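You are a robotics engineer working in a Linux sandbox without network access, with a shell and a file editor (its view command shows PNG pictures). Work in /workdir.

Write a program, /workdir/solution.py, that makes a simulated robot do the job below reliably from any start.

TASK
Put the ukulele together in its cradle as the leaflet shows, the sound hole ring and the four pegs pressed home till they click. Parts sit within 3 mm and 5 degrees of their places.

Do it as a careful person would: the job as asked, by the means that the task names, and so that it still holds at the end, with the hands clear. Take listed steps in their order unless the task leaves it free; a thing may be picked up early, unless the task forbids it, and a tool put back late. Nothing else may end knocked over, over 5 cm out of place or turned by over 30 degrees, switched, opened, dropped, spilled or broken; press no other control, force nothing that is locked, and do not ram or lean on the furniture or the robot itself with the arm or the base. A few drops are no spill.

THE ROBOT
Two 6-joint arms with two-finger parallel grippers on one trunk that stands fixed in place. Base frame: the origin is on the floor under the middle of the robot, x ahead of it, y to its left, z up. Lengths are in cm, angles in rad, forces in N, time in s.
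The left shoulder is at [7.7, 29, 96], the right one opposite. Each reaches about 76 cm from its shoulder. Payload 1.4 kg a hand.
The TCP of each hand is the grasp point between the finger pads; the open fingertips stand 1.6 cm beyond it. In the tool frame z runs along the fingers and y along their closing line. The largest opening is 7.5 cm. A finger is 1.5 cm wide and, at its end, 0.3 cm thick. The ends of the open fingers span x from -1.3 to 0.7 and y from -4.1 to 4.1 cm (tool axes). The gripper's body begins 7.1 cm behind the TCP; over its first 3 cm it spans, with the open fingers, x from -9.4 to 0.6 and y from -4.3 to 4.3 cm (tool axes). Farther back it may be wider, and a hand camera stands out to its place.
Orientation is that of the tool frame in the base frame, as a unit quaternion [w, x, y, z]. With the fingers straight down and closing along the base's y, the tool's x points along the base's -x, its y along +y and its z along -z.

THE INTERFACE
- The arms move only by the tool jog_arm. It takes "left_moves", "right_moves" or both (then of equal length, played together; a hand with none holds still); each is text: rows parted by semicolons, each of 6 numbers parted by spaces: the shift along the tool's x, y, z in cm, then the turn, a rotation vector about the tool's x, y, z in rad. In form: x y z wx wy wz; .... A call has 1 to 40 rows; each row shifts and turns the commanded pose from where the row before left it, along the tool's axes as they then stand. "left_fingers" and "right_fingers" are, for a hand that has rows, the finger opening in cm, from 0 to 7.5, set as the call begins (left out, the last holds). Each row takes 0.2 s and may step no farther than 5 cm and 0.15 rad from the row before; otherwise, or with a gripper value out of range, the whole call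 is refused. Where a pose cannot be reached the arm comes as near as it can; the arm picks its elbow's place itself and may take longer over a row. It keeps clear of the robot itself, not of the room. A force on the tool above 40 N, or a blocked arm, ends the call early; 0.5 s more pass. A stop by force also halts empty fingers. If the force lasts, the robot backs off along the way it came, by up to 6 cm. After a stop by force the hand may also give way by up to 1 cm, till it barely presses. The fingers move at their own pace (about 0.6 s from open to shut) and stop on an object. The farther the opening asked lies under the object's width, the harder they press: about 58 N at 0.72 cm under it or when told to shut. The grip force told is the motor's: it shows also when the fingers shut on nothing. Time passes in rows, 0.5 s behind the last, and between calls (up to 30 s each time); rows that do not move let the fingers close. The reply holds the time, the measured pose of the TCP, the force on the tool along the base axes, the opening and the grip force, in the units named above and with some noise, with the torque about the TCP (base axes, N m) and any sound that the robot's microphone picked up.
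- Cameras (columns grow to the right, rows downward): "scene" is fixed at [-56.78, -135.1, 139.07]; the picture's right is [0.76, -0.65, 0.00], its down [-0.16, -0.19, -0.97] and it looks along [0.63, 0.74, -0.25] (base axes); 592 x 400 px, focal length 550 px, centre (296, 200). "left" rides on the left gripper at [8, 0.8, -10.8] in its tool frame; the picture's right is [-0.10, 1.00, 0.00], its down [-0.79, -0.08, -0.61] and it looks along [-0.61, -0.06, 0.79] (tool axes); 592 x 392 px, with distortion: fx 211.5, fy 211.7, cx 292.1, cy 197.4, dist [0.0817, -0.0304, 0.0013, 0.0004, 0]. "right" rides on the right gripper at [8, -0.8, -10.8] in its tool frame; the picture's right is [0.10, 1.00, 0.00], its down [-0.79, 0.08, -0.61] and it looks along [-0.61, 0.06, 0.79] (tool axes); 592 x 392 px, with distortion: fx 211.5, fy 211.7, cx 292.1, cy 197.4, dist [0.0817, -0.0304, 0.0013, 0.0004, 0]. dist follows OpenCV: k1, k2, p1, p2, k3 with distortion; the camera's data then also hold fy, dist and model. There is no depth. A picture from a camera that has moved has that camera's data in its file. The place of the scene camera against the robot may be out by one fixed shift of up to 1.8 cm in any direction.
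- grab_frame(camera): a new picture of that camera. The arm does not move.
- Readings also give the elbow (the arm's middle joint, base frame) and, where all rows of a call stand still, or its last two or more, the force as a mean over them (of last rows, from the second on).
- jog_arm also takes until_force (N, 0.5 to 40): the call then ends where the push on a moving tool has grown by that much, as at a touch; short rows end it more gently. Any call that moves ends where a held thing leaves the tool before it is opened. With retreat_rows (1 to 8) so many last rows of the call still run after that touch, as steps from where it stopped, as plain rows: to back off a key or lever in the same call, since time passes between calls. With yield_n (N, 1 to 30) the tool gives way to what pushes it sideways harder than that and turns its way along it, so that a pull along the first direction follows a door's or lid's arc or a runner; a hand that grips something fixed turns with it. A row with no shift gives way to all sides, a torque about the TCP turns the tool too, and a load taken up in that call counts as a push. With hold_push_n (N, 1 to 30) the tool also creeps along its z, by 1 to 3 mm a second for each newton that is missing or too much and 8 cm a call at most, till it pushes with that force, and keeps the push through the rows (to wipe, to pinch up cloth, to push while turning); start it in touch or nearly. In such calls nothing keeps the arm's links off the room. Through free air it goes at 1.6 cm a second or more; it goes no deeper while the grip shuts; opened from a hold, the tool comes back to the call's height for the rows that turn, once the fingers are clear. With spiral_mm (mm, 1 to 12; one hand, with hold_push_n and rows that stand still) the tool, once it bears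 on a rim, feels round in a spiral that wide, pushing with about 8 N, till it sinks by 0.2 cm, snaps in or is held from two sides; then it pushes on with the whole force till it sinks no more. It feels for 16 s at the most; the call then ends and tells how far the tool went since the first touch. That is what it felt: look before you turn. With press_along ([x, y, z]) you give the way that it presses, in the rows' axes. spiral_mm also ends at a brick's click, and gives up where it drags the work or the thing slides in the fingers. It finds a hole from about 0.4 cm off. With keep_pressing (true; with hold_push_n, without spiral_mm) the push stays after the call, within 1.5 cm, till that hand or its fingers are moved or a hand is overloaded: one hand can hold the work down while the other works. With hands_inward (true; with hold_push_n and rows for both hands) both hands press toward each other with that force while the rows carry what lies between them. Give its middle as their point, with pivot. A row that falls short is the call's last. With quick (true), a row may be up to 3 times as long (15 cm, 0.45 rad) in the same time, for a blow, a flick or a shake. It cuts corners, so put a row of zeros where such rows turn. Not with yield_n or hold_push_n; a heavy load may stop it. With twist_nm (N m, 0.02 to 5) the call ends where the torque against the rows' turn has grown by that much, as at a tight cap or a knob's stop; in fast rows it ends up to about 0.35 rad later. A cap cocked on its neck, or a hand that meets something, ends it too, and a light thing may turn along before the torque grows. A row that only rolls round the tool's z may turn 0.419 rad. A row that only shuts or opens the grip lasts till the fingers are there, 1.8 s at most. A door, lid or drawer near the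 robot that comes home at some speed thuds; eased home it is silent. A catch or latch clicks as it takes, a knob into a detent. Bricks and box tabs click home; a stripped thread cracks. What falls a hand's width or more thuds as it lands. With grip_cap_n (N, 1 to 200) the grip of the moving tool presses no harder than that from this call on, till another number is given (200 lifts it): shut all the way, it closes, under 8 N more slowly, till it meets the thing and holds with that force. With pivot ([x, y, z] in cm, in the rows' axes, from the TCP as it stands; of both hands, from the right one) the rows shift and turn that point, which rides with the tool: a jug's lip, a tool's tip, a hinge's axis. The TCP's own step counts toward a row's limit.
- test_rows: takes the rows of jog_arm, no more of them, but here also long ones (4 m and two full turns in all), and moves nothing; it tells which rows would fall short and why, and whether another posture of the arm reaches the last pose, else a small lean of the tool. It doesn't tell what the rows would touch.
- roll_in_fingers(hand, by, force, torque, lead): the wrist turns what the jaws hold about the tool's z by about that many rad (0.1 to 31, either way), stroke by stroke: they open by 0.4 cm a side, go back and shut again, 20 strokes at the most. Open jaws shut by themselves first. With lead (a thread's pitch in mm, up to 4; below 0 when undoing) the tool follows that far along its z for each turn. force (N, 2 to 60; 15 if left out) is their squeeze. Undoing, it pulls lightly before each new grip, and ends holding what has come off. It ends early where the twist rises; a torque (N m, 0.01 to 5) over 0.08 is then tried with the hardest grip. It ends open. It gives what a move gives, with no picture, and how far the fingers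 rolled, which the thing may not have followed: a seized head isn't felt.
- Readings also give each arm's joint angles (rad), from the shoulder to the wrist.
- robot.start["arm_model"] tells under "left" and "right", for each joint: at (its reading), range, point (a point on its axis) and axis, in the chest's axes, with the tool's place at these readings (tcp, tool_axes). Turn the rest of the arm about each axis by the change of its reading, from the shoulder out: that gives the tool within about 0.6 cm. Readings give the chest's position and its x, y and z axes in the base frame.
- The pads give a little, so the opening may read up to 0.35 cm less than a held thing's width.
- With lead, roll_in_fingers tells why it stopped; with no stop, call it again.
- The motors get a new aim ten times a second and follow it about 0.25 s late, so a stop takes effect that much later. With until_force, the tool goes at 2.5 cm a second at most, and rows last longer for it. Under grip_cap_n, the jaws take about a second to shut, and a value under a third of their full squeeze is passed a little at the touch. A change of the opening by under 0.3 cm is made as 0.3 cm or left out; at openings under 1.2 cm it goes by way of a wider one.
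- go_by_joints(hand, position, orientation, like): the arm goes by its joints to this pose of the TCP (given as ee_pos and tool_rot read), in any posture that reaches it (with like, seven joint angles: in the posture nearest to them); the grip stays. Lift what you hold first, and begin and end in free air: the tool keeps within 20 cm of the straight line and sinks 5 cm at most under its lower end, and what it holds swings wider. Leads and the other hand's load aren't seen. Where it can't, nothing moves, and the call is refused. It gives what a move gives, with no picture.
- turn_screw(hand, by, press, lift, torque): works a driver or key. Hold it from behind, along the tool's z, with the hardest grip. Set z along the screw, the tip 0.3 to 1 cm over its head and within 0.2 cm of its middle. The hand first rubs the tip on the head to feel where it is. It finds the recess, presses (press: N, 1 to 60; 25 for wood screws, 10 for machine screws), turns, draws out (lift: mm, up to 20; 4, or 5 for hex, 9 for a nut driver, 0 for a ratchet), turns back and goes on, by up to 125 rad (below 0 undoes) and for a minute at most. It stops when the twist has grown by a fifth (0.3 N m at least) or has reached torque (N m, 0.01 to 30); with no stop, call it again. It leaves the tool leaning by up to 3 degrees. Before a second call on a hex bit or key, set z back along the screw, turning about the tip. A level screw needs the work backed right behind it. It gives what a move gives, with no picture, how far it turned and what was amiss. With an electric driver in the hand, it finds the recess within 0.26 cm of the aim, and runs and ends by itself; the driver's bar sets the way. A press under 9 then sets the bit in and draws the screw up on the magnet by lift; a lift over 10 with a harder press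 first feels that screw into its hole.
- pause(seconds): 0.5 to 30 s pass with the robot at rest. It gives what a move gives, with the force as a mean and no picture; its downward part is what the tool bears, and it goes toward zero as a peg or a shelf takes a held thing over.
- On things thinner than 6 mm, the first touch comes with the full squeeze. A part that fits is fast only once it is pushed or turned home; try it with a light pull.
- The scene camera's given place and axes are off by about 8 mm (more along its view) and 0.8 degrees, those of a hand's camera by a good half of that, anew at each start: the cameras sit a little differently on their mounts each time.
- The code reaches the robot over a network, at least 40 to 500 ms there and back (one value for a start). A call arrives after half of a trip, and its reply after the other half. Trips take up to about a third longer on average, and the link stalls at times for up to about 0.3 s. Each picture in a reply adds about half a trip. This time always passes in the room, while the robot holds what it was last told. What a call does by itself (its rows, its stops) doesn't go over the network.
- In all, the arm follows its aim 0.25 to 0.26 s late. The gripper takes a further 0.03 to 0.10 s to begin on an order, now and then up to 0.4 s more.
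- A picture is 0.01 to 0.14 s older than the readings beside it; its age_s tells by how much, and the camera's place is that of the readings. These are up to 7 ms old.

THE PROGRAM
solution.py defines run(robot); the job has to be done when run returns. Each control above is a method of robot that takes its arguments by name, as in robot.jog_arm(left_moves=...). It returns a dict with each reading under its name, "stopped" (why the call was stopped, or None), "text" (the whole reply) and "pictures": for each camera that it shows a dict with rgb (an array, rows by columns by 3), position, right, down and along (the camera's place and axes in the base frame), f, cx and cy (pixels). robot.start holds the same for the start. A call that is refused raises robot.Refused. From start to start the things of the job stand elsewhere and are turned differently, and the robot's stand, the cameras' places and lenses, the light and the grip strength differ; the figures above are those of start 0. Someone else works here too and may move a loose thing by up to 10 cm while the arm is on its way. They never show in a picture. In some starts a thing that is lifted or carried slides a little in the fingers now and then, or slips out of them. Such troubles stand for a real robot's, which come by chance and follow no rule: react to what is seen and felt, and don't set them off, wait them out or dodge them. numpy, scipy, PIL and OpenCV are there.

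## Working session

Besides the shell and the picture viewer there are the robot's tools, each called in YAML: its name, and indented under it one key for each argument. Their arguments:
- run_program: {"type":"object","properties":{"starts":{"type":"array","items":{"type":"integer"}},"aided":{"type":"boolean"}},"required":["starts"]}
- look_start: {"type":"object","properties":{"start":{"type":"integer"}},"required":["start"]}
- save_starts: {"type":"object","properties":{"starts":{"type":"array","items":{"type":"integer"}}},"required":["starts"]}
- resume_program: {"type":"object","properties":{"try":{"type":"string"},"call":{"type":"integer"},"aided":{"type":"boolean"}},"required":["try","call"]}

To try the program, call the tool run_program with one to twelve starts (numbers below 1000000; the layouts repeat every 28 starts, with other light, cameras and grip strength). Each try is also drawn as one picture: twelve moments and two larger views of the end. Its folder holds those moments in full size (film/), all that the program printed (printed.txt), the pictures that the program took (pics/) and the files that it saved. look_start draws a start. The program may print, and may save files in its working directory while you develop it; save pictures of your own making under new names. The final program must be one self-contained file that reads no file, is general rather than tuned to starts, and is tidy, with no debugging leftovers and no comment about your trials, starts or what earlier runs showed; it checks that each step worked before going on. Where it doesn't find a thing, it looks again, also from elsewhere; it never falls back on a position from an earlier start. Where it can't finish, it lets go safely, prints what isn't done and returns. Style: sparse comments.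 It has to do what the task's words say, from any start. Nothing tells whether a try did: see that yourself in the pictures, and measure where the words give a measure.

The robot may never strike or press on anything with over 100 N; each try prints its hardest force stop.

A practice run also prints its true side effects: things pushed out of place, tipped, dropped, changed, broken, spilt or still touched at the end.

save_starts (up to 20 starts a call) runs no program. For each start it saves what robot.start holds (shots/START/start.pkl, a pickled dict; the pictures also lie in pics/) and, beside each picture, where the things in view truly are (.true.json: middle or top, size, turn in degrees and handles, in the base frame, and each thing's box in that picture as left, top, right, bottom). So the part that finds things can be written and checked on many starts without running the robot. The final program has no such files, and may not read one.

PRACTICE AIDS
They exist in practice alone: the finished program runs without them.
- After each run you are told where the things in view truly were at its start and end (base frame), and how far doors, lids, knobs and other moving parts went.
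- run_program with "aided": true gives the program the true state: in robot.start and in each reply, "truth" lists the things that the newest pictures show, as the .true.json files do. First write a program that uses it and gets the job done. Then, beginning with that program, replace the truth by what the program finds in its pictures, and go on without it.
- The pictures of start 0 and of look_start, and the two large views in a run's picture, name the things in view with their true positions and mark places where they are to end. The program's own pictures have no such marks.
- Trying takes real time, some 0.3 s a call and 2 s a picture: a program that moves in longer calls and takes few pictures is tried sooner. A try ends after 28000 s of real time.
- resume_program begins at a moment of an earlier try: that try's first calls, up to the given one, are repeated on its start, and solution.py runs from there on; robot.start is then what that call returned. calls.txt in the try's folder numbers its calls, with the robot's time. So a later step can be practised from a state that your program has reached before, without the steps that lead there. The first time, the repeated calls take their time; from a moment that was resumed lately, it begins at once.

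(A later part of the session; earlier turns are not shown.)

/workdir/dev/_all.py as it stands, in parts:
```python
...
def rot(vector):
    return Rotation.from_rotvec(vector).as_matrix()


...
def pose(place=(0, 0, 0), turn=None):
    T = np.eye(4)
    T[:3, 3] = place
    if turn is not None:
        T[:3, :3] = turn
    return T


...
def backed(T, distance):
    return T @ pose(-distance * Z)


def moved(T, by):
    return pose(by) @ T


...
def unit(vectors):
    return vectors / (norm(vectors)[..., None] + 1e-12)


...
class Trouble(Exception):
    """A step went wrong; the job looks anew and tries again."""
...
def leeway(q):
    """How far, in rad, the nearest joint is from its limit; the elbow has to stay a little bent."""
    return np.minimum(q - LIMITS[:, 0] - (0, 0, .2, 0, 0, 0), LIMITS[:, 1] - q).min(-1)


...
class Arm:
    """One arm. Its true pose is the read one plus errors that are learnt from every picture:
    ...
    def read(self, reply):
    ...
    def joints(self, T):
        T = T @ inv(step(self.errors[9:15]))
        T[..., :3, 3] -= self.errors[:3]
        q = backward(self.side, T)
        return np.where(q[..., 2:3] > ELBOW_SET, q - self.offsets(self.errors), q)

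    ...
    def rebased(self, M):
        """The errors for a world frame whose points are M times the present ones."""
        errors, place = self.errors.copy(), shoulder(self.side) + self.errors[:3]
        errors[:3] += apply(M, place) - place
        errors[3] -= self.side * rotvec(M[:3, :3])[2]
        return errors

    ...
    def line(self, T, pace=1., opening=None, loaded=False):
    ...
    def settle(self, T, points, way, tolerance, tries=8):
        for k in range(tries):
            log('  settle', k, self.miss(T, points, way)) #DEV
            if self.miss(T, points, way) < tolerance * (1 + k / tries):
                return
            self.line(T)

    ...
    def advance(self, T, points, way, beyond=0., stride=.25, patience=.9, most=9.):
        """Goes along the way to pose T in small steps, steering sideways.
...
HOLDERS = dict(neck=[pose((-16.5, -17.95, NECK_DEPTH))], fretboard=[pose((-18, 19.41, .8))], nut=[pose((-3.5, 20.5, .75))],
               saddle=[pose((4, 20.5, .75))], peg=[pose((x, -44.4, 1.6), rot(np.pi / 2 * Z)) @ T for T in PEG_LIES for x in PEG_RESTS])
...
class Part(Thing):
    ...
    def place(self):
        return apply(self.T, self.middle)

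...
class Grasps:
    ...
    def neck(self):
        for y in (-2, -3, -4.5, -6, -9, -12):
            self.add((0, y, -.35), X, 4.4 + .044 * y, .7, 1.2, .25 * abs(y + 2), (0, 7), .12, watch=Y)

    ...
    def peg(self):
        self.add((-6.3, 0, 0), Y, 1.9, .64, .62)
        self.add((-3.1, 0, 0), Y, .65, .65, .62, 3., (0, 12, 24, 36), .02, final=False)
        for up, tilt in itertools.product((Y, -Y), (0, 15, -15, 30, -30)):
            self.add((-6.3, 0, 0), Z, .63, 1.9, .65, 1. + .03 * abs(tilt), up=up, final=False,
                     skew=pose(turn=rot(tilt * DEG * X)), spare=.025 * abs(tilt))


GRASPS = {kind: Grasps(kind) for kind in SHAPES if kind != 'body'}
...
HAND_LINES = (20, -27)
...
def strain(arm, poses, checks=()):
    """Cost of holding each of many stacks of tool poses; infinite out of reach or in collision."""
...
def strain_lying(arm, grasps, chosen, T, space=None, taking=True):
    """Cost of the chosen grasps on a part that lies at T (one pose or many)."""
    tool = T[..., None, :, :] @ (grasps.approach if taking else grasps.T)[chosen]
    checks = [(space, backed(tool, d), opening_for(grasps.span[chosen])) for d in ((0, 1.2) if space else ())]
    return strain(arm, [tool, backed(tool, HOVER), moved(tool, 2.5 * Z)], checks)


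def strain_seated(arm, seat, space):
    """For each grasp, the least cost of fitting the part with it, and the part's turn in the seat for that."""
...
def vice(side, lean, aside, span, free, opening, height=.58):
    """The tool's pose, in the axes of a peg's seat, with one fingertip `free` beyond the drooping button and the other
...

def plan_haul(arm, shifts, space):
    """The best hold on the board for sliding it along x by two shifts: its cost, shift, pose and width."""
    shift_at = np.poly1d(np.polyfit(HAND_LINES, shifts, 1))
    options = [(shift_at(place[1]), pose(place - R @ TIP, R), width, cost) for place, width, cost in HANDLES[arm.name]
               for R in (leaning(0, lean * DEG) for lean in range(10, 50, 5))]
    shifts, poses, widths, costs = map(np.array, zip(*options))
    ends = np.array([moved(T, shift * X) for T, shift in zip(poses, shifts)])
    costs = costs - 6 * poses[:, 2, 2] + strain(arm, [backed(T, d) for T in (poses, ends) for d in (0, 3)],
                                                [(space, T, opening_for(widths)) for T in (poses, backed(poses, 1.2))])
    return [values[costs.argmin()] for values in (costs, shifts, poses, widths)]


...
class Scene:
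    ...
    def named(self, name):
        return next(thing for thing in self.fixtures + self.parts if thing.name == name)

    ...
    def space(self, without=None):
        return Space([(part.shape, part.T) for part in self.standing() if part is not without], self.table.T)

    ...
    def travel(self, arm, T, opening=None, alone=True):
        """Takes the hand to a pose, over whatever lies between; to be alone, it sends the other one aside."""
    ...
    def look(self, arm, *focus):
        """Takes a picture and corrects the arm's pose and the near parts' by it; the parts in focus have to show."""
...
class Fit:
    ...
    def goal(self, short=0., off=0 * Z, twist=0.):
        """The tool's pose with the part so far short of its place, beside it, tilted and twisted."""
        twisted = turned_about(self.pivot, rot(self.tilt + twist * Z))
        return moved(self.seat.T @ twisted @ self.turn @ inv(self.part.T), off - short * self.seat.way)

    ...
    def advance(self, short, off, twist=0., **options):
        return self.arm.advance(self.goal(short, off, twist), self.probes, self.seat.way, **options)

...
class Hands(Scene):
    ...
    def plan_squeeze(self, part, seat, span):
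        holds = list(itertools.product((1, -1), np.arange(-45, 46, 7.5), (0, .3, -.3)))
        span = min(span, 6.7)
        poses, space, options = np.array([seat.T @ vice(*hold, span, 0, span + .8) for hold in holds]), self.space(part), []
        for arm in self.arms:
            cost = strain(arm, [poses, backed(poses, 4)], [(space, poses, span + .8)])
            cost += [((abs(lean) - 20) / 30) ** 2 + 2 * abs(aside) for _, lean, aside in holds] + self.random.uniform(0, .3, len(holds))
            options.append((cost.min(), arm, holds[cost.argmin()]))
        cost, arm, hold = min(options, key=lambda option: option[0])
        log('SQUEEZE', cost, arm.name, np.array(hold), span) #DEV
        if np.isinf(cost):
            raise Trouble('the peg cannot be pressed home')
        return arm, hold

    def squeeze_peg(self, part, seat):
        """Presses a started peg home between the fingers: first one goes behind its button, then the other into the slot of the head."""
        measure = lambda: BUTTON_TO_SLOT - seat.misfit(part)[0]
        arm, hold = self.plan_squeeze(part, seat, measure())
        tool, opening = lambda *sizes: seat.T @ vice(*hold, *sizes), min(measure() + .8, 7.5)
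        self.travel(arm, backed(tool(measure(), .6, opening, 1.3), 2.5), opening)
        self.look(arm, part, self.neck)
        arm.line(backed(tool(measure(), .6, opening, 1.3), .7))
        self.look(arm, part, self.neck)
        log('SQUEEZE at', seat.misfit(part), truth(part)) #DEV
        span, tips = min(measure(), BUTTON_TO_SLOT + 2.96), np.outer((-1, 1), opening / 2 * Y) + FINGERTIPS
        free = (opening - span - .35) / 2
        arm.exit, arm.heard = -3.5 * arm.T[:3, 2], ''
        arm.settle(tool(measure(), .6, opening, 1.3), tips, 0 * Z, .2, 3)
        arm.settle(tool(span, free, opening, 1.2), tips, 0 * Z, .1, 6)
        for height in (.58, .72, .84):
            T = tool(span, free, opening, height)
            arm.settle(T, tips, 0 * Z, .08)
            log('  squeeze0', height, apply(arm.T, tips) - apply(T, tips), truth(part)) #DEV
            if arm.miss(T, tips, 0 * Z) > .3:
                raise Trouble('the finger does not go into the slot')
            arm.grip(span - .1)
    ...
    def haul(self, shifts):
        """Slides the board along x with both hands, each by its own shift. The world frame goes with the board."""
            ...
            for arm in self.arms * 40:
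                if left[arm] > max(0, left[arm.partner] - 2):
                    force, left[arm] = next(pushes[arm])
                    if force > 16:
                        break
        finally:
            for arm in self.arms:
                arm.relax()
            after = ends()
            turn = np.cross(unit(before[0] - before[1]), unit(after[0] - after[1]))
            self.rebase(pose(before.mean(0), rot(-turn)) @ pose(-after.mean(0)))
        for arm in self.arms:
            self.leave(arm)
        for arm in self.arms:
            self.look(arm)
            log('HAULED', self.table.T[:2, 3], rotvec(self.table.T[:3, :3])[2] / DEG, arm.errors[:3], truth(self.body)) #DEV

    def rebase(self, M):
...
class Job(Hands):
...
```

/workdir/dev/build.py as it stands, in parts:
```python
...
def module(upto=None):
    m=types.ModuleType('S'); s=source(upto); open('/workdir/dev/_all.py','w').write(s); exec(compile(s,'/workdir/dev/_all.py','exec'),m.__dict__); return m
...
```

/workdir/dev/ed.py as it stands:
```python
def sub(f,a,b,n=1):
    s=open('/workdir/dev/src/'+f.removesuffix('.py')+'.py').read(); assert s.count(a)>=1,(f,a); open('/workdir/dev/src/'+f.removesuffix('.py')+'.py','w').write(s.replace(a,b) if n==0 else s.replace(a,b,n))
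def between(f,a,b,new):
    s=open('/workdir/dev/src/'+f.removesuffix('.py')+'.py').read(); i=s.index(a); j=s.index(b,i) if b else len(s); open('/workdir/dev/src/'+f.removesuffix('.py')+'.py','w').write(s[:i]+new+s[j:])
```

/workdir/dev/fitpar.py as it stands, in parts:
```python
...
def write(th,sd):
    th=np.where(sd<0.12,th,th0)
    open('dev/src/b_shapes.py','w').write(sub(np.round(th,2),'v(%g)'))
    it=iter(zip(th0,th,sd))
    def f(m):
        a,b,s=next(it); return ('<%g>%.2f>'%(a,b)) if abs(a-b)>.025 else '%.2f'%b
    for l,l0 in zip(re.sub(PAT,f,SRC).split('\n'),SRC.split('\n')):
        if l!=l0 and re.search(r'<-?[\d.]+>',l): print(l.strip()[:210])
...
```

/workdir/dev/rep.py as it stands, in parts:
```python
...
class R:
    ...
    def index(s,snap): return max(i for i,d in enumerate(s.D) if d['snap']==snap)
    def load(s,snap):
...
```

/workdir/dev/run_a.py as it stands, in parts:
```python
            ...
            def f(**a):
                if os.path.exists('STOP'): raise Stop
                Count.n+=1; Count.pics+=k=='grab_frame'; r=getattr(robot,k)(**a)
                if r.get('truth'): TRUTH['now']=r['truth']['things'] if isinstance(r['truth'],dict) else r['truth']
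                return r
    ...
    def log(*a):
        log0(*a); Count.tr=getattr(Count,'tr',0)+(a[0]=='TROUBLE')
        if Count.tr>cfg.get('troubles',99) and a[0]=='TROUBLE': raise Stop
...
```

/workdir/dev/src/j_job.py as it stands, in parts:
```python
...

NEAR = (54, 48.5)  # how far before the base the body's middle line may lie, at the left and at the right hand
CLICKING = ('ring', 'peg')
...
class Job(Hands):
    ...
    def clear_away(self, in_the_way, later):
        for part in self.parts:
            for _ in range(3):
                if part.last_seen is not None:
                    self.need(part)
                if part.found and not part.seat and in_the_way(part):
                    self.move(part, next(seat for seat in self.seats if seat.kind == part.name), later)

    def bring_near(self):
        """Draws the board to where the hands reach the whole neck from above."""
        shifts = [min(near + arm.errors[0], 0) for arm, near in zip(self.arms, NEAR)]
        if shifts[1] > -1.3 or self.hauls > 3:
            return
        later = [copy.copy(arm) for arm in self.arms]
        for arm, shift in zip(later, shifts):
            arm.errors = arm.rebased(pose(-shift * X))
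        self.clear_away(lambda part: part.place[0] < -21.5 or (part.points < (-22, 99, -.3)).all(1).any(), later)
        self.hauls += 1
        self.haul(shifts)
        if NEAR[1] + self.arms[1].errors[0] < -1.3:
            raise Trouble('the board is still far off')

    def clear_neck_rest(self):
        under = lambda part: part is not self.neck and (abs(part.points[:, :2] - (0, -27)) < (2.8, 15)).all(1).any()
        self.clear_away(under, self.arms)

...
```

```bash
cd /workdir/dev; export PYTHONPATH=.:$PYTHONPATH; grep -n "TABLE_Z\|PEG_HOLE_Z\|HEAD_HALF\|BUTTON_TO_SLOT\|'table'\|table=" src/b_shapes.py | head -20; cat > /tmp/t4.py <<'E'
import pickle,numpy as np,build,itertools,copy
S=build.module()
np.set_printoptions(precision=1,suppress=True,linewidth=220)
ck=pickle.load(open('/workdir/runs/044_start21/ck6.pkl','rb'))
S.Arm.__init__=lambda s,r,n:vars(s).update(copy.deepcopy(ck['arms'][n=='right']),robot=r,held=None)
def setup(dy,near):
    job=S.Job(None)
    for arm in job.arms: arm.errors=np.r_[-58,-13-dy,-74.9,np.zeros(19)]
    # board moved so that lines lie at near
    b=np.array([(0,y,0.) for y in S.HAND_LINES]); a=b+np.outer(np.array(near)-58,S.X)
    turn=np.cross(S.unit(b[0]-b[1]),S.unit(a[0]-a[1]))
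    M=S.pose(b.mean(0),S.rot(-turn))@S.pose(-a.mean(0))
    for arm in job.arms: arm.errors=arm.rebased(M)
    job.table.T=M
    job.neck.T=job.seats[0].T; job.neck.found=True
    return job
for near in ((54,48.5),(54,47),(53,46),(52,45),(51,46),(50,44)):
  for dy in (-10,0,10):
    job=setup(dy,near); sp=job.space(); out=[]
    for seat in job.seats:
        if seat.kind=='saddle': job.named('bridge').T=job.seats[4].T
        out.append(min(float((S.strain_seated(arm,seat,sp if seat.kind!='neck' else job.space(job.neck))[0]+S.GRASPS[seat.kind].cost).min()) for arm in job.arms))
    sq=[]
    holds=list(itertools.product((1,-1),np.arange(-45,46,7.5),(0,)))
    for seat in job.seats[6:]:
        P=lambda *s:np.array([seat.T@S.vice(*h,*s) for h in holds])
        arm=job.arms[1]
        c=S.strain(arm,[P(6.7,0,7.5),S.backed(P(7.1,.6,7.5,1.3),2.5),P(7.1,.6,7.5,1.3)],[(sp,P(6.7,0,7.5),7.5)])+[((abs(h[1])-20)/30)**2 for h in holds]
        sq.append(c.min())
    tk=[]
    for kind in ('neck','fretboard','nut','saddle','peg'):
        g=S.GRASPS[kind]; ch=np.flatnonzero(g.final&(g.up[:,2]>.6))
        for T in S.HOLDERS[kind][:4]:
            tk.append(min((g.cost[ch]+S.strain_lying(arm,g,ch,T,sp)).min() for arm in job.arms))
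    print(near,dy,'seat',np.array(out),'sq',np.array(sq),'take',np.array(tk))
E
python /tmp/t4.py
```

```text
122:TABLE_Z = -.9
128:HEAD_HALF = 2.3
130:PEG_HOLE_Z = v(-0.92)
131:BUTTON_TO_SLOT = 4.03
136:    s = Shape().box(-22.5, 9.5, -54, 26, TABLE_Z, 0, TABLE).done()
142:    return Shape().box(-29, 50, -90, 60, TABLE_Z - 3, TABLE_Z, TABLE).done()
197:    head = mirrored([(narrow, GROOVE[1]), (HEAD_HALF, v(-19.85)), (HEAD_HALF, v(-28.94)), (v(0.74), -30)])
202:        bushing, bore = (level(circle(r, y, PEG_HOLE_Z), side * HEAD_HALF)[:, [2, 0, 1]] for r in (v(0.58), v(0.36)))
262:    table=table_shape(), board=board_shape(), cradle=cradle_shape(),
(54, 48.5) -10 seat [1.5 0.  0.  0.2 0.1 0.1 0.  0.  0.1 0.1] sq [0.3 0.3 inf inf] take [0.6 0.  0.  0.1 0.  0.  0.  0. ]
(54, 48.5) 0 seat [0.3 0.1 0.  0.  0.  0.  0.  0.  0.1 0.1] sq [0.3 0.3 inf inf] take [0.2 0.  0.  0.1 0.  0.  0.  0. ]
(54, 48.5) 10 seat [0.1 0.1 0.  0.  0.  0.  0.  0.  0.2 0.1] sq [0.3 0.3 1.  inf] take [0.  0.  0.  0.2 0.  0.  0.  0. ]
(54, 47) -10 seat [1.3 0.  0.  0.2 0.1 0.1 0.  0.  0.  0. ] sq [0.3 0.3 inf inf] take [0.6 0.  0.  0.1 0.  0.  0.  0. ]
(54, 47) 0 seat [0.3 0.  0.  0.  0.  0.  0.  0.  0.  0. ] sq [0.3 0.3 1.2 2.6] take [0.2 0.  0.  0.1 0.  0.  0.  0. ]
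(54, 47) 10 seat [0.  0.1 0.  0.  0.  0.  0.  0.  0.1 0.1] sq [0.3 0.3 0.7 1.7] take [0.  0.  0.  0.2 0.  0.  0.  0. ]
(53, 46) -10 seat [0.8 0.  0.  0.1 0.1 0.1 0.  0.  0.  0. ] sq [0.3 0.3 inf inf] take [0.7 0.  0.  0.1 0.  0.  0.  0. ]
(53, 46) 0 seat [0.2 0.  0.  0.  0.  0.  0.  0.  0.  0. ] sq [0.3 0.3 0.9 2.1] take [0.3 0.  0.  0.1 0.  0.  0.  0. ]
(53, 46) 10 seat [0.  0.1 0.  0.  0.  0.  0.  0.  0.1 0. ] sq [0.3 0.3 0.7 1.4] take [0.  0.  0.  0.1 0.  0.  0.  0. ]
(52, 45) -10 seat [0.8 0.  0.  0.1 0.  0.1 0.  0.  0.  0. ] sq [0.3 0.3 inf inf] take [0.8 0.  0.  0.1 0.  0.  0.  0. ]
(52, 45) 0 seat [0.2 0.  0.  0.  0.  0.  0.  0.  0.  0. ] sq [0.3 0.3 0.7 1.7] take [0.3 0.  0.  0.  0.  0.  0.  0. ]
(52, 45) 10 seat [0. 0. 0. 0. 0. 0. 0. 0. 0. 0.] sq [0.3 0.3 0.6 1.2] take [0.  0.  0.  0.1 0.  0.  0.  0. ]
(51, 46) -10 seat [0.8 0.  0.  0.1 0.  0.  0.  0.  0.  0. ] sq [0.3 0.3 inf inf] take [0.8 0.  0.  0.  0.  0.  0.  0. ]
(51, 46) 0 seat [0.2 0.  0.  0.  0.  0.  0.  0.  0.  0. ] sq [0.3 0.3 1.4 inf] take [0.3 0.  0.  0.  0.  0.  0.  0. ]
(51, 46) 10 seat [0.  0.  0.  0.  0.  0.  0.  0.  0.1 0. ] sq [0.3 0.3 0.6 1.8] take [0.  0.  0.  0.1 0.  0.  0.  0. ]
(50, 44) -10 seat [0.6 0.  0.  0.  0.  0.  0.  0.  0.  0. ] sq [0.3 0.3 1.8 2.7] take [1. 0. 0. 0. 0. 0. 0. 0.]
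(50, 44) 0 seat [0.1 0.  0.  0.  0.  0.  0.  0.  0.  0. ] sq [0.3 0.3 0.6 1.6] take [0.4 0.  0.  0.  0.  0.  0.  0. ]
(50, 44) 10 seat [0. 0. 0. 0. 0. 0. 0. 0. 0. 0.] sq [0.3 0.3 0.5 1.2] take [0.1 0.  0.  0.  0.  0.  0.  0. ]
```

```bash
cd /workdir/dev; export PYTHONPATH=.:$PYTHONPATH; sed -i 's/^for near in .*/import sys\nif __name__!="__main__": raise SystemExit\nfor near in ():/' /tmp/t4.py; cat >> /tmp/t4.py <<'E'
np.set_printoptions(precision=2)
for near in ((54,48.5),(54,47.5),(54,46.5),(54,45.5),(54,44.5),(52,45)):
  row=[]
  for dy in (-10,-5,0,5,10):
    job=setup(dy,near); sp=job.space(); sq=[]
    holds=list(itertools.product((1,-1),np.arange(-45,46,7.5),(0,)))
    for seat in job.seats[8:]:
        P=lambda *s:np.array([seat.T@S.vice(*h,*s) for h in holds])
        arm=job.arms[1]
        ok=np.isfinite(S.strain(arm,[P(6.7,0,7.5)],[(sp,P(6.7,0,7.5),7.5)]))
        l=np.min([S.leeway(arm.joints(T)) for T in (P(7.,.5,7.5,1.25),S.backed(P(7.,.5,7.5,0),3.5),S.backed(P(7.,.5,7.5),1.3))],0)
        l[~ok]=-9
        sq.append('%.2f(%d,%d)'%(l.max(),*holds[l.argmax()][:2]))
    row.append(' '.join(sq))
  print(near,' | '.join(row))
E
python /tmp/t4.py; sed -n 192,206p src/b_shapes.py; ./s.sh '044_start*' 'HAUL\|wobble\|insert peg' 200
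```

```text
(54, 48.5) -0.22(1,-7) -0.22(-1,0) | -0.01(-1,22) -0.08(-1,7) | 0.13(-1,30) 0.04(-1,15) | 0.26(-1,37) 0.11(-1,15) | 0.28(-1,37) 0.14(-1,15)
(54, 47.5) -0.01(-1,7) -0.04(1,0) | 0.11(-1,22) 0.05(-1,15) | 0.22(-1,37) 0.14(-1,15) | 0.35(-1,37) 0.20(-1,15) | 0.38(1,-45) 0.24(-1,15)
(54, 46.5) 0.09(-1,15) 0.06(-1,0) | 0.19(-1,22) 0.14(-1,15) | 0.31(-1,37) 0.22(-1,15) | 0.36(-1,37) 0.28(-1,15) | 0.48(1,-45) 0.32(1,-30)
(54, 45.5) 0.16(-1,15) 0.13(-1,0) | 0.26(-1,22) 0.21(-1,15) | 0.38(-1,37) 0.29(-1,15) | 0.44(1,-45) 0.34(-1,15) | 0.57(1,-45) 0.40(1,-30)
(54, 44.5) 0.23(-1,15) 0.19(-1,7) | 0.32(-1,30) 0.27(-1,15) | 0.45(-1,37) 0.34(-1,15) | 0.52(1,-45) 0.40(1,-30) | 0.65(1,-45) 0.47(1,-30)
(52, 45) 0.16(-1,7) 0.14(1,0) | 0.24(-1,22) 0.20(-1,15) | 0.35(-1,37) 0.27(-1,15) | 0.40(1,-45) 0.33(-1,15) | 0.53(1,-45) 0.37(1,-30)
    s = Shape().loft([section(0, wide, v(0.87), NECK_DEPTH, v(0.65)), section(-1.5, half(-1.5), v(0.56), NECK_DEPTH, v(0.9)),
                      section(-3.2, half(-3.2), v(0.66), v(1.53), v(0.9)), section(-5, half(-5), v(0.48), v(1.28), v(1)),
                      section(GROOVE[0], narrow, v(0.28), v(1.57), v(0.57))], WOOD)
    s.prism(mirrored([(v(1.15), 1.5), (v(0.77), 0)]), -NECK_DEPTH, 0, WOOD)
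    s.box(-narrow, narrow, GROOVE[1], GROOVE[0], -thick, floor, WOOD)
    head = mirrored([(narrow, GROOVE[1]), (HEAD_HALF, v(-19.85)), (HEAD_HALF, v(-28.94)), (v(0.74), -30)])
    half_slot, y0, y1 = v(1.19), v(-20.19), v(-28.37)
    s.prism(head, -thick, 0, WOOD, mirrored([(half_slot - .25, y0), (half_slot, y0 - .25), (half_slot, y1 + .25), (half_slot - .25, y1)]))
    for k, y in enumerate(PEG_HOLES):
        side = 1 if k % 2 else -1
        bushing, bore = (level(circle(r, y, PEG_HOLE_Z), side * HEAD_HALF)[:, [2, 0, 1]] for r in (v(0.58), v(0.36)))
        s.mark(bushing, side * X, BRASS, bore).mark(bore, side * X, DARK)
    return s.pin(0, NECK_PINS[0], 0).pin(0, NECK_PINS[1], 0).done()


== /workdir/runs/044_start12
HAUL left -3.43 4.89 [-3.50 20.50 0.25] 45.00
HAUL right -8.62 5.20 [1.50 -27.00 2.60] 40.00
HAULED [6.28 2.11] 5.68 [-53.64 -6.02 -75.28] T[51.6,1.6,78.0] y-96.0 t0 T[32.1,-28.8,77.2] y-95.0 t0
HAULED [6.28 2.11] 5.68 [-47.50 -5.66 -75.19] T[51.6,1.6,78.0] y-96.0 t0 T[32.1,-28.8,77.2] y-95.0 t0
insert peg 0 0 3.00 0.12 [0.00 -0.05 -0.06] [-3.00 0.09 -0.04 2.22] T[44.0,-30.9,79.5] y-97.0 t90 T[49.1,-24.6,78.7] y-95.0 t0
insert peg 0 0 2.92 0.06 [-0.00 0.02 -0.04] [-2.92 0.13 -0.02 1.72] T[43.9,-35.2,79.5] y-96.0 t90 T[49.2,-24.6,78.7] y-95.0 t0
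insert peg 0 0 2.97 0.35 [-0.00 -0.02 0.02] [-2.97 -0.05 0.07 1.59] T[52.4,-33.9,80.0] y85.0 t89 T[48.8,-24.6,78.9] y-96.0 t1
== /workdir/runs/044_start21
HAUL left -4.26 4.89 [-3.50 20.50 0.25] 45.00
HAUL right -8.47 5.20 [1.50 -27.00 2.60] 40.00
HAULED [6.64 1.74] 4.69 [-52.53 -20.83 -74.98] T[51.3,16.7,78.0] y-95.0 t0 T[32.3,-14.0,77.2] y-95.0 t0
HAULED [6.64 1.74] 4.69 [-46.17 -20.13 -75.05] T[51.3,16.7,78.0] y-95.0 t0 T[32.3,-14.0,77.2] y-95.0 t0
insert peg 0 0 3.01 0.08 [-0.00 0.02 -0.06] [-3.01 0.13 -0.06 1.69] T[44.7,-16.0,79.5] y-95.0 t91 T[49.6,-9.5,78.7] y-93.0 t0
insert peg 0 0 2.88 0.31 [-0.00 0.00 -0.16] [-2.88 0.05 -0.15 0.80] T[44.6,-20.3,79.5] y-94.0 t89 T[49.8,-9.5,78.6] y-93.0 t0
insert peg 0 0 2.97 0.03 [-0.00 -0.00 -0.04] [-2.97 -0.09 -0.01 1.58] T[52.8,-18.7,79.4] y86.0 t90 T[49.1,-9.5,78.6] y-95.0 t0
```

```bash
cd /workdir/dev; export PYTHONPATH=.:$PYTHONPATH; cp -r src src_044; cat > /tmp/e.py <<'E'
from ed import sub, between
sub('i_hands', """        poses, space, options = np.array([seat.T @ vice(*hold, span, 0, span + .8) for hold in holds]), self.space(part), []
        for arm in self.arms:
            cost = strain(arm, [poses, backed(poses, 4)], [(space, poses, span + .8)])
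""", """        poses, tilted = (np.array([seat.T @ vice(*hold, span, *sizes) for hold in holds]) for sizes in ((0, span + .8), (.8, 7.5, 1.25)))
        space, options = self.space(part), []
        for arm in self.arms:
            cost = strain(arm, [poses, moved(poses, 1.3 * Z)], [(space, poses, span + .8)])
            cost += 12 * np.maximum(.15 - leeway(arm.joints(tilted)), 0)
""")
sub('i_hands', """        self.travel(arm, backed(tool(measure(), .6, opening, 1.3), 2.5), opening)
        self.look(arm, part, self.neck)
        arm.line(backed(tool(measure(), .6, opening, 1.3), .7))
""", """        self.travel(arm, backed(tool(measure(), .5, opening, 0), 3.5), opening)
        self.look(arm, part, self.neck)
        arm.line(moved(tool(measure(), .5, opening), 1.2 * Z))
""")
sub('i_hands', "arm.settle(tool(measure(), .6, opening, 1.3), tips, 0 * Z, .2, 3)", "arm.settle(tool(measure(), .5, opening, 1.25), tips, 0 * Z, .2, 3)")
sub('i_hands', """            after = ends()
            turn = np.cross(unit(before[0] - before[1]), unit(after[0] - after[1]))
            self.rebase(pose(before.mean(0), rot(-turn)) @ pose(-after.mean(0)))
""", """            self.rebase(undoing(before, ends()))
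""")
sub('g_space', """def plan_haul(""", '''def undoing(before, after):
    """The level move that takes a pair of points back to where they were."""
    turn = np.cross(unit(after[0] - after[1]), unit(before[0] - before[1]))
    return pose(before.mean(0), rot(turn)) @ pose(-after.mean(0))


def plan_haul(''')
sub('j_job', "NEAR = (54, 48.5)  # how far before the base the body's middle line may lie, at the left and at the right hand",
    "NEAR = 54  # how far before the base the body's middle line may lie at the left hand")
s = open('src/j_job.py').read()
a, b = s.index('    def bring_near'), s.index('    def clear_neck_rest')
s = s[:a] + '''    def after_haul(self, shifts):
        """The arms as they would stand to the board if it were slid by two shifts."""
        ends, later = np.outer(HAND_LINES, Y), [copy.copy(arm) for arm in self.arms]
        for arm in later:
            arm.errors = arm.rebased(undoing(ends, ends + np.outer(shifts, X)))
        return later

    def bring_near(self):
        """Draws the board to where the hands reach the whole neck from above, and the right one can squeeze the last peg."""
        holds = itertools.product((1, -1), range(-30, 31, 15))
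        poses = np.array([self.seats[0].T @ self.seats[-1].local @ vice(*hold, 0, 7, .5, 7.5, 1.25) for hold in holds])
        spare = lambda *shifts: leeway(self.after_haul(shifts)[1].joints(poses)).max()
        if spare(0, 0) > .06 or self.hauls > 3:
            return
        left = min(NEAR + self.arms[0].errors[0], 0)
        shifts = left, next((right for right in np.arange(-1, -22, -.5) if spare(left, right) > .15), -22)
        overhung = lambda part: part.place[0] < -21.5 or (part.points < (-22, 99, -.3)).all(1).any()
        self.clear_away(overhung, self.after_haul(shifts))
        self.hauls += 1
        self.haul(shifts)
        log('HAUL spare', shifts, spare(0, 0)) #DEV
        if spare(0, 0) < .06:
            raise Trouble('the board is still far off')

''' + s[b:]
open('src/j_job.py','w').write(s)
E
python /tmp/e.py; grep -n "NEAR" src/*.py; cat run_a.py; cat build.py; ./s.sh '044_start21' ' press l\| press r' 120 | head -24
```

```text
src/e_find.py:13:    return cv2.remap(image.astype(np.float32), view.pixels(u).astype(np.float32), None, cv2.INTER_LINEAR)
src/e_find.py:50:    full = lambda image: cv2.resize(image.reshape(u.shape[:2]).astype(np.uint8), view.rgb.shape[1::-1], interpolation=cv2.INTER_NEAREST)
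src/j_job.py:3:NEAR = 54  # how far before the base the body's middle line may lie at the left hand
src/j_job.py:85:        left = min(NEAR + self.arms[0].errors[0], 0)
_run=run; _Job=Job
def run(robot):
    import traceback,pickle,os,time
    global checkpoint,Job
    class Count:
        n=0; start=robot.start; Refused=robot.Refused; pics=0; k=0
        def __getattr__(s,k):
            def f(**a):
                if os.path.exists('STOP'): raise Stop
                Count.n+=1; Count.pics+=k=='grab_frame'; r=getattr(robot,k)(**a)
                if r.get('truth'): TRUTH['now']=r['truth']['things'] if isinstance(r['truth'],dict) else r['truth']
                return r
            return f
    t0=time.time(); cfg=eval(open('/workdir/dev/cfg.txt').read()); cfg={**cfg.get('all',{}),**cfg.get(int(os.getcwd().split('start')[-1]),{})}
    TRUTH['also']=cfg.get('also',('body',)); SKIP[:]=cfg.get('skip',())
    class Stop(Exception): pass
    global log
    log0=log
    def log(*a):
        log0(*a); Count.tr=getattr(Count,'tr',0)+(a[0]=='TROUBLE')
        if Count.tr>cfg.get('troubles',99) and a[0]=='TROUBLE': raise Stop
    def checkpoint(job):
        Count.k+=1; P=job.parts+[job.body]
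        pickle.dump(dict(n=Count.n,k=Count.k,table=job.table.T,hauls=job.hauls,clicked=[s.felt for s in job.seats],arms=[{a:v for a,v in vars(x).items() if a not in('robot','held','partner')} for x in job.arms],
            parts=[dict({a:v for a,v in vars(p).items() if a not in('shape','seat','riders','tried')},seat=p.seat and job.seats.index(p.seat),riders=[job.parts.index(r) for r in p.riders]) for p in P]),open('ck%d.pkl'%Count.k,'wb'))
        done=sum(bool(s.part) for s in job.seats)
        log('CHECKPOINT',Count.k,'done',done,'call',Count.n,'pics',Count.pics,'t',int(time.time()-t0))
        pickle.dump(DUMPS,open('dumps.pkl','wb'))
        if done>=cfg.get('stop',99) or Count.k>=cfg.get('stopk',99): raise Stop
    if cfg.get('ck'):
        d=pickle.load(open(cfg['ck'],'rb')); Count.n=d['n']; Count.k=d['k']-2; Arm.__init__=lambda s,r,n:vars(s).update(d['arms'][n=='right'],robot=r,held=None)
        def Job(r):
            job=_Job(r); job.table.T=d['table']; job.hauls=d['hauls']; job.located=set(job.arms)
            for s,c in zip(job.seats,d['clicked']): s.felt=c
            for p,v in zip(job.parts+[job.body],d['parts']):
                vars(p).update(v,seat=None if v['seat'] is None else job.seats[v['seat']],riders=[job.parts[r] for r in v['riders']])
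                if p.seat: p.seat.part=p
            exec(cfg.get('code',''),globals(),locals())
            return job
    try: _run(Count())
    except Stop: pass
    except Exception: print(traceback.format_exc()[-500:])
    pickle.dump(DUMPS,open('dumps.pkl','wb'))
import re,glob,sys,types
def source(upto=None,strip=True):
    fs=[f for f in sorted(glob.glob('/workdir/dev/src/*.py')) if upto is None or f.split('/')[-1][0]<=upto]
    s='\n\n'.join(open(f).read() for f in fs)
    return re.sub(r'\bv\((-?[\d.]+)\)',r'\1',s) if strip else s
def module(upto=None):
    m=types.ModuleType('S'); s=source(upto); open('/workdir/dev/_all.py','w').write(s); exec(compile(s,'/workdir/dev/_all.py','exec'),m.__dict__); return m
if __name__=='__main__':
    s=source()
    if '--final' in sys.argv: sys.argv.remove('--final'); s=re.sub(r'\n{4,}','\n\n\n',''.join(l for l in s.splitlines(True) if '#DEV' not in l)).rstrip()+'\n'
    if len(sys.argv)>1: s+='\n\n'+'\n'.join(open(f).read() for f in sys.argv[1:])
    open('/workdir/solution.py','w').write(s); compile(s,'s','exec')
== /workdir/runs/044_start21
 press r 1.82 8.50 [-0.00 0.04 0.08] [-0.06 -2.41 0.02] T[41.5,-14.2,77.2] y-90.0 t0
 press r 3.53 8.43 [0.00 0.13 0.06] [0.07 -2.24 0.21] T[41.5,-14.2,77.2] y-90.0 t0
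 press r 5.30 8.40 [0.00 0.17 0.03] [0.18 -2.38 0.27] T[41.5,-14.2,77.2] y-90.0 t0
 press r 6.97 8.30 [0.00 0.18 -0.02] [0.21 -2.36 0.28] T[41.4,-14.2,77.2] y-90.0 t0
 press r 8.48 8.09 [-0.00 0.16 -0.05] [0.18 -2.14 0.26] T[41.3,-14.2,77.2] y-90.0 t0
 press r 9.66 7.67 [0.00 0.13 -0.09] [0.18 -1.84 0.04] T[40.9,-14.1,77.2] y-91.0 t0
 press r 10.64 7.13 [0.00 0.04 -0.12] [0.08 -1.37 -0.41] T[40.4,-14.1,77.2] y-91.0 t0
 press r 11.36 6.41 [0.00 -0.10 -0.09] [-0.00 -1.24 -1.05] T[39.6,-14.0,77.2] y-92.0 t0
 press r 12.16 5.75 [-0.00 -0.24 -0.13] [-0.03 -1.06 -1.57] T[39.0,-13.9,77.2] y-92.0 t0
 press l 0.49 3.41 [0.00 -0.25 0.06] [0.09 -0.11 -1.34] T[38.7,-14.0,77.2] y-92.0 t0
 press r 12.26 4.61 [-0.00 -0.41 -0.13] [-0.17 -0.28 -2.09] T[37.9,-14.0,77.2] y-93.0 t0
 press l 1.14 2.67 [0.00 -0.36 0.03] [0.17 -0.48 -1.73] T[37.6,-14.0,77.2] y-93.0 t0
 press r 12.21 3.38 [0.00 -0.60 -0.15] [-0.20 0.33 -2.63] T[36.6,-14.0,77.2] y-93.0 t0
 press l 1.71 1.87 [0.00 -0.47 0.02] [0.18 -0.45 -2.10] T[36.3,-14.0,77.2] y-93.0 t0
 press r 11.86 1.94 [0.00 -0.79 -0.18] [-0.17 0.53 -3.29] T[35.2,-14.0,77.2] y-94.0 t0
 press l 2.15 0.99 [0.00 -0.67 0.03] [0.04 -0.41 -2.66] T[34.9,-14.0,77.2] y-94.0 t0
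 press r 11.89 0.76 [0.00 -0.86 -0.18] [-0.09 0.43 -3.49] T[34.0,-14.0,77.2] y-94.0 t0
 press l 2.47 0.02 [0.00 -0.74 -0.01] [-0.06 -0.24 -2.86] T[33.7,-14.0,77.2] y-94.0 t0
 press r 11.66 -0.59 [-0.00 -1.00 -0.20] [-0.16 0.61 -3.96] T[32.6,-14.0,77.2] y-95.0 t0
 press l 2.94 -0.85 [0.00 -0.83 -0.04] [-0.10 -0.30 -3.25] T[32.3,-14.0,77.2] y-95.0 t0
 press l 0.15 1.94 [0.05 -0.15 -0.00] [-0.28 0.13 -0.02] T[49.3,-9.4,80.9] y-95.0 t1 T[49.3,-9.4,80.9] y-95.0 t1
 press l 0 1.38 [0.06 -0.11 -0.00] [-0.09 -0.13 0.02] T[49.3,-9.4,80.3] y-95.0 t1 T[49.3,-9.4,80.3] y-95.0 t1
 press l 0.20 1.06 [0.02 -0.12 -0.00] [-0.03 -0.17 0.09] T[49.3,-9.4,80.0] y-95.0 t1 T[49.3,-9.4,80.0] y-95.0 t1
```

```bash
cd /workdir/dev; export PYTHONPATH=.:$PYTHONPATH; cat > /tmp/e.py <<'E'
from ed import sub, between
sub('j_job', "NEAR = 54  # how far before the base the body's middle line may lie at the left hand\n", "")
sub('j_job', """        spare = lambda *shifts: leeway(self.after_haul(shifts)[1].joints(poses)).max()
        if spare(0, 0) > .06 or self.hauls > 3:
            return
        left = min(NEAR + self.arms[0].errors[0], 0)
        shifts = left, next((right for right in np.arange(-1, -22, -.5) if spare(left, right) > .15), -22)
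""", """        spare = lambda arms: leeway(arms[1].joints(poses)).max()
        if spare(self.arms) > .06 or self.hauls > 3:
            return
        for right in np.arange(-1, -22, -.5):  # any farther, and the board could tip over the table's edge
            shifts = np.clip(right + 5.5, -14, 0), right
            if spare(self.after_haul(shifts)) > .14:
                break
""")
sub('j_job', """        log('HAUL spare', shifts, spare(0, 0)) #DEV
        if spare(0, 0) < .06:
""", """        log('HAUL spare', shifts, spare(self.arms)) #DEV
        if spare(self.arms) < .06:
""")
sub('i_hands', "if force > 16:", "if force > 20:")
# tidy: unused twist parameter
sub('i_hands', """    def advance(self, short, off, twist=0., **options):
        return self.arm.advance(self.goal(short, off, twist), self.probes, self.seat.way, **options)""", """    def advance(self, short, off, **options):
        return self.arm.advance(self.goal(short, off), self.probes, self.seat.way, **options)""")
E
python /tmp/e.py; echo "{'all':dict(also=('neck',),troubles=7)}" > cfg.txt; python build.py run_a.py
cat > /tmp/t5.py <<'E'
import pickle,numpy as np,build,itertools,copy,glob
S=build.module()
for f in sorted(glob.glob('/workdir/runs/04[0-4]_start*/ck1.pkl')):
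    ck=pickle.load(open(f,'rb'))
    S.Arm.__init__=lambda s,r,n:vars(s).update(copy.deepcopy(ck['arms'][n=='right']),robot=r,held=None)
    job=S.Job(None); job.clear_away=lambda *a:None
    def haul(sh):
        print(f[14:26],np.round(sh,1),[round(float(S.plan_haul(a,sh,job.space())[0]),1) for a in job.arms]); job.arms=job.after_haul(sh)
    job.haul=haul
    for p,v in zip(job.parts+[job.body],ck['parts']): vars(p).update(v,seat=None,riders=[])
    try: job.bring_near()
    except S.Trouble as e: print(e)
E
python /tmp/t5.py
```

```text
040_start0/c [-10.5 -16. ] [4.7, 5.2]
040_start18/ [-13.5 -19. ] [4.8, 5.2]
041_start18/ [-13.5 -19. ] [4.8, 5.2]
041_start4/c [ -4.5 -10. ] [4.7, 5.2]
042_start20/ [ -5.5 -11. ] [4.7, 5.2]
042_start6/c [ -6.  -11.5] [4.7, 5.2]
043_start12/ [ -7.5 -13. ] [4.9, 5.2]
043_start21/ [-2.5 -8. ] [4.9, 5.2]
044_start12/ [ -6.5 -12. ] [4.9, 5.2]
044_start21/ [-2.5 -8. ] [4.9, 5.2]
```

```bash
cd /workdir/dev; export PYTHONPATH=.:$PYTHONPATH; cat > /tmp/t6.py <<'E'
import pickle,numpy as np,build,itertools,copy,glob
S=build.module()
np.set_printoptions(precision=2,suppress=True,linewidth=200)
for f in sorted(glob.glob('/workdir/runs/044_start*/ck*.pkl')):
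    ck=pickle.load(open(f,'rb'))
    S.Arm.__init__=lambda s,r,n:vars(s).update(copy.deepcopy(ck['arms'][n=='right']),robot=r,held=None)
    job=S.Job(None)
    for p,v in zip(job.parts+[job.body],ck['parts']): vars(p).update(v,seat=None,riders=[])
    holds=list(itertools.product((1, -1), range(-30, 31, 15)))
    P=lambda T:np.array([T @ job.seats[-1].local @ S.vice(*hold, 0, 7, .5, 7.5, 1.25) for hold in holds])
    a=job.arms[1] if 'ck1' not in f else job.after_haul((-4.26,-8.47) if '21' in f else (-3.43,-8.62))[1]
    print(f[14:],S.leeway(a.joints(P(job.seats[0].T))).max().round(2),S.leeway(a.joints(P(job.neck.T))), a.errors[:3],a.errors[3:9]/S.DEG)
E
python /tmp/t6.py
```

```text
044_start12/ck1.pkl -0.22 [0.14 0.29 0.42 0.55 0.66 0.53 0.64 0.59 0.49 0.34] [-47.6   -7.68 -74.99] [ 6.44 -0.33  0.24  2.01  0.31 -1.38]
044_start12/ck2.pkl -0.22 [0.1  0.24 0.37 0.49 0.61 0.6  0.64 0.57 0.45 0.28] [-47.5   -5.66 -75.19] [ 5.7  -0.49  0.24  2.26  0.4  -1.44]
044_start12/ck3.pkl -0.22 [0.08 0.22 0.35 0.47 0.59 0.61 0.63 0.56 0.44 0.27] [-47.53  -5.77 -75.31] [ 5.87 -0.28  0.1   1.88  0.72 -1.21]
044_start12/ck4.pkl -0.06 [-0.3  -0.1  -0.   -0.01 -0.12 -0.2  -0.06 -0.06 -0.24 -0.29] [-47.17  -5.82 -74.55] [ 5.84  0.18  1.13  0.62  0.38 -1.12]
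044_start12/ck5.pkl -0.21 [-0.32 -0.25 -0.21 -0.21 -0.24 -0.24 -0.21 -0.21 -0.24 -0.3 ] [-47.51  -5.64 -74.63] [ 5.26  0.22  0.65  0.84 -0.32 -1.63]
044_start12/ck6.pkl -0.15 [-0.32 -0.25 -0.22 -0.21 -0.23 -0.24 -0.21 -0.21 -0.24 -0.3 ] [-47.53  -5.61 -74.71] [ 5.34  0.15  0.56  0.97 -0.27 -1.71]
044_start21/ck1.pkl 0.13 [0.52 0.66 0.63 0.53 0.39 0.15 0.3  0.44 0.57 0.67] [-46.44 -21.98 -75.14] [ 5.27 -0.15  0.28  2.63 -0.17  1.32]
044_start21/ck2.pkl 0.14 [0.47 0.61 0.64 0.56 0.44 0.19 0.34 0.48 0.62 0.65] [-46.17 -20.13 -75.05] [ 4.39 -0.32  0.65  2.6  -0.6   0.91]
044_start21/ck3.pkl 0.15 [0.47 0.61 0.64 0.56 0.44 0.19 0.34 0.48 0.62 0.65] [-46.17 -20.13 -75.05] [ 4.39 -0.32  0.65  2.6  -0.6   0.91]
044_start21/ck4.pkl 0.15 [ 0.05 -0.04 -0.21 -0.27 -0.35 -0.38 -0.29  0.01  0.14  0.17] [-46.17 -20.13 -75.05] [ 4.39 -0.32  0.65  2.6  -0.6   0.91]
044_start21/ck5.pkl 0.17 [-0.2  -0.2  -0.21 -0.26 -0.34 -0.37 -0.28 -0.23  0.01  0.05] [-45.99 -20.35 -75.14] [ 4.71 -0.41  0.66  2.84 -0.4   1.04]
044_start21/ck6.pkl 0.17 [-0.2  -0.2  -0.21 -0.26 -0.33 -0.36 -0.27 -0.22 -0.    0.03] [-45.91 -20.37 -75.11] [ 4.84 -0.41  1.05  2.43 -0.32  1.09]
```

```bash
cd /workdir/dev; export PYTHONPATH=.:$PYTHONPATH; python - <<'E'
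from ed import sub
sub('j_job', "vice(*hold, 0, 7, .5, 7.5, 1.25) for hold in holds])\n        spare", "vice(*hold, 0, 7, 1.1, 7.5, 1.25) for hold in holds])\n        spare")
E
python /tmp/t5.py; python build.py run_a.py
```

```text
040_start0/c [-11.  -16.5] [4.7, 5.2]
040_start18/ [-14. -20.] [4.8, 5.2]
041_start18/ [-14. -20.] [4.8, 5.2]
041_start4/c [ -5.  -10.5] [4.7, 5.2]
042_start20/ [ -6.  -11.5] [4.7, 5.2]
042_start6/c [ -6.5 -12. ] [4.7, 5.2]
043_start12/ [ -8.  -13.5] [4.9, 5.2]
043_start21/ [-3.  -8.5] [4.9, 5.2]
044_start12/ [ -7.  -12.5] [4.9, 5.2]
044_start21/ [-3.  -8.5] [4.9, 5.2]
```

run_program:
  starts: [12,22]
  aided: true

```text
start 12: the program ran to its end; ended at 2032 s after 1591 calls; force stops 0; side effects: none; picture: runs/045_start12/film.png
truly, at the start (base frame, cm): ukulele neck middle [41.5, -29.2, 77.2], turned -90.0 degrees; ukulele fretboard middle [40.0, 15.0, 76.0], turned -90.0 degrees; ebony string nut middle [54.5, 23.5, 76.2], turned -90.0 degrees; ukulele bridge middle [52.6, -17.1, 75.4], turned -99.0 degrees; bridge saddle middle [63.0, 26.3, 75.4], turned -54.0 degrees; sound hole ring middle [47.0, 23.5, 75.4], turned -90.0 degrees; friction peg middle [51.3, -45.0, 76.5], turned 0.0 degrees; friction peg middle [55.5, -45.0, 76.5], turned 0.0 degrees; friction peg middle [59.7, -45.0, 76.5], turned 0.0 degrees; friction peg middle [63.9, -45.0, 76.5], turned 0.0 degrees; ukulele work board middle [51.5, -11.0, 76.9], turned -90.0 degrees; red patch plug middle [60.5, 41.6, 74.7], turned -90.0 degrees; blue patch plug middle [60.5, 37.4, 74.7], turned -90.0 degrees; red patch plug middle [60.5, 45.8, 74.7], turned -90.0 degrees; blue patch plug middle [60.5, 33.2, 74.7], turned -90.0 degrees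; ukulele body middle [58.0, 3.0, 78.0], turned -90.0 degrees
truly, at the end (base frame, cm): ukulele neck middle [57.9, -24.2, 78.7], turned -91.0 degrees; ukulele fretboard middle [58.1, -17.4, 80.8], turned -91.0 degrees; ebony string nut middle [57.9, -28.1, 80.8], turned -91.0 degrees; ukulele bridge middle [58.2, 7.1, 81.0], turned -90.0 degrees; bridge saddle middle [58.2, 6.6, 81.4], turned -90.0 degrees; sound hole ring middle [58.2, -1.6, 80.3], turned -129.0 degrees; friction peg middle [56.2, -31.1, 79.6], turned -91.0 degrees; friction peg middle [56.1, -35.3, 79.6], turned -90.0 degrees
The ukulele is put together.

start 22: the program ran to its end; ended at 2956 s after 1713 calls; force stops 0; side effects: none; picture: runs/045_start22/film.png
truly, at the start (base frame, cm): ukulele neck middle [45.0, -17.0, 75.7], turned -84.0 degrees; ukulele fretboard middle [50.0, 25.0, 76.0], turned -90.0 degrees; ebony string nut middle [64.5, 33.5, 76.2], turned -90.0 degrees; ukulele bridge middle [56.3, 12.6, 75.4], turned -166.0 degrees; bridge saddle middle [76.8, 34.3, 75.4], turned 21.0 degrees; sound hole ring middle [59.4, 40.0, 75.1], turned 52.0 degrees; friction peg middle [61.3, -35.0, 76.5], turned 0.0 degrees; friction peg middle [65.5, -35.0, 76.5], turned 0.0 degrees; friction peg middle [69.7, -35.0, 76.5], turned 0.0 degrees; friction peg middle [73.9, -35.0, 76.5], turned 0.0 degrees
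truly, at the end (base frame, cm): ukulele neck middle [68.6, -14.9, 78.7], turned -90.0 degrees; ukulele fretboard middle [68.6, -8.0, 80.8], turned -90.0 degrees; ebony string nut middle [68.6, -18.8, 80.8], turned -90.0 degrees; ukulele bridge middle [68.5, 16.4, 81.0], turned -90.0 degrees; bridge saddle middle [68.4, 15.9, 81.4], turned 90.0 degrees; sound hole ring middle [68.5, 7.7, 80.3], turned -161.0 degrees; friction peg middle [67.0, -21.8, 79.6], turned -90.0 degrees; friction peg middle [67.0, -26.0, 79.6], turned -90.0 degrees; friction peg middle [70.3, -23.9, 79.6], turned 90.0 degrees
Checking the work so far, since the peg was not found
The ukulele is put together.
```

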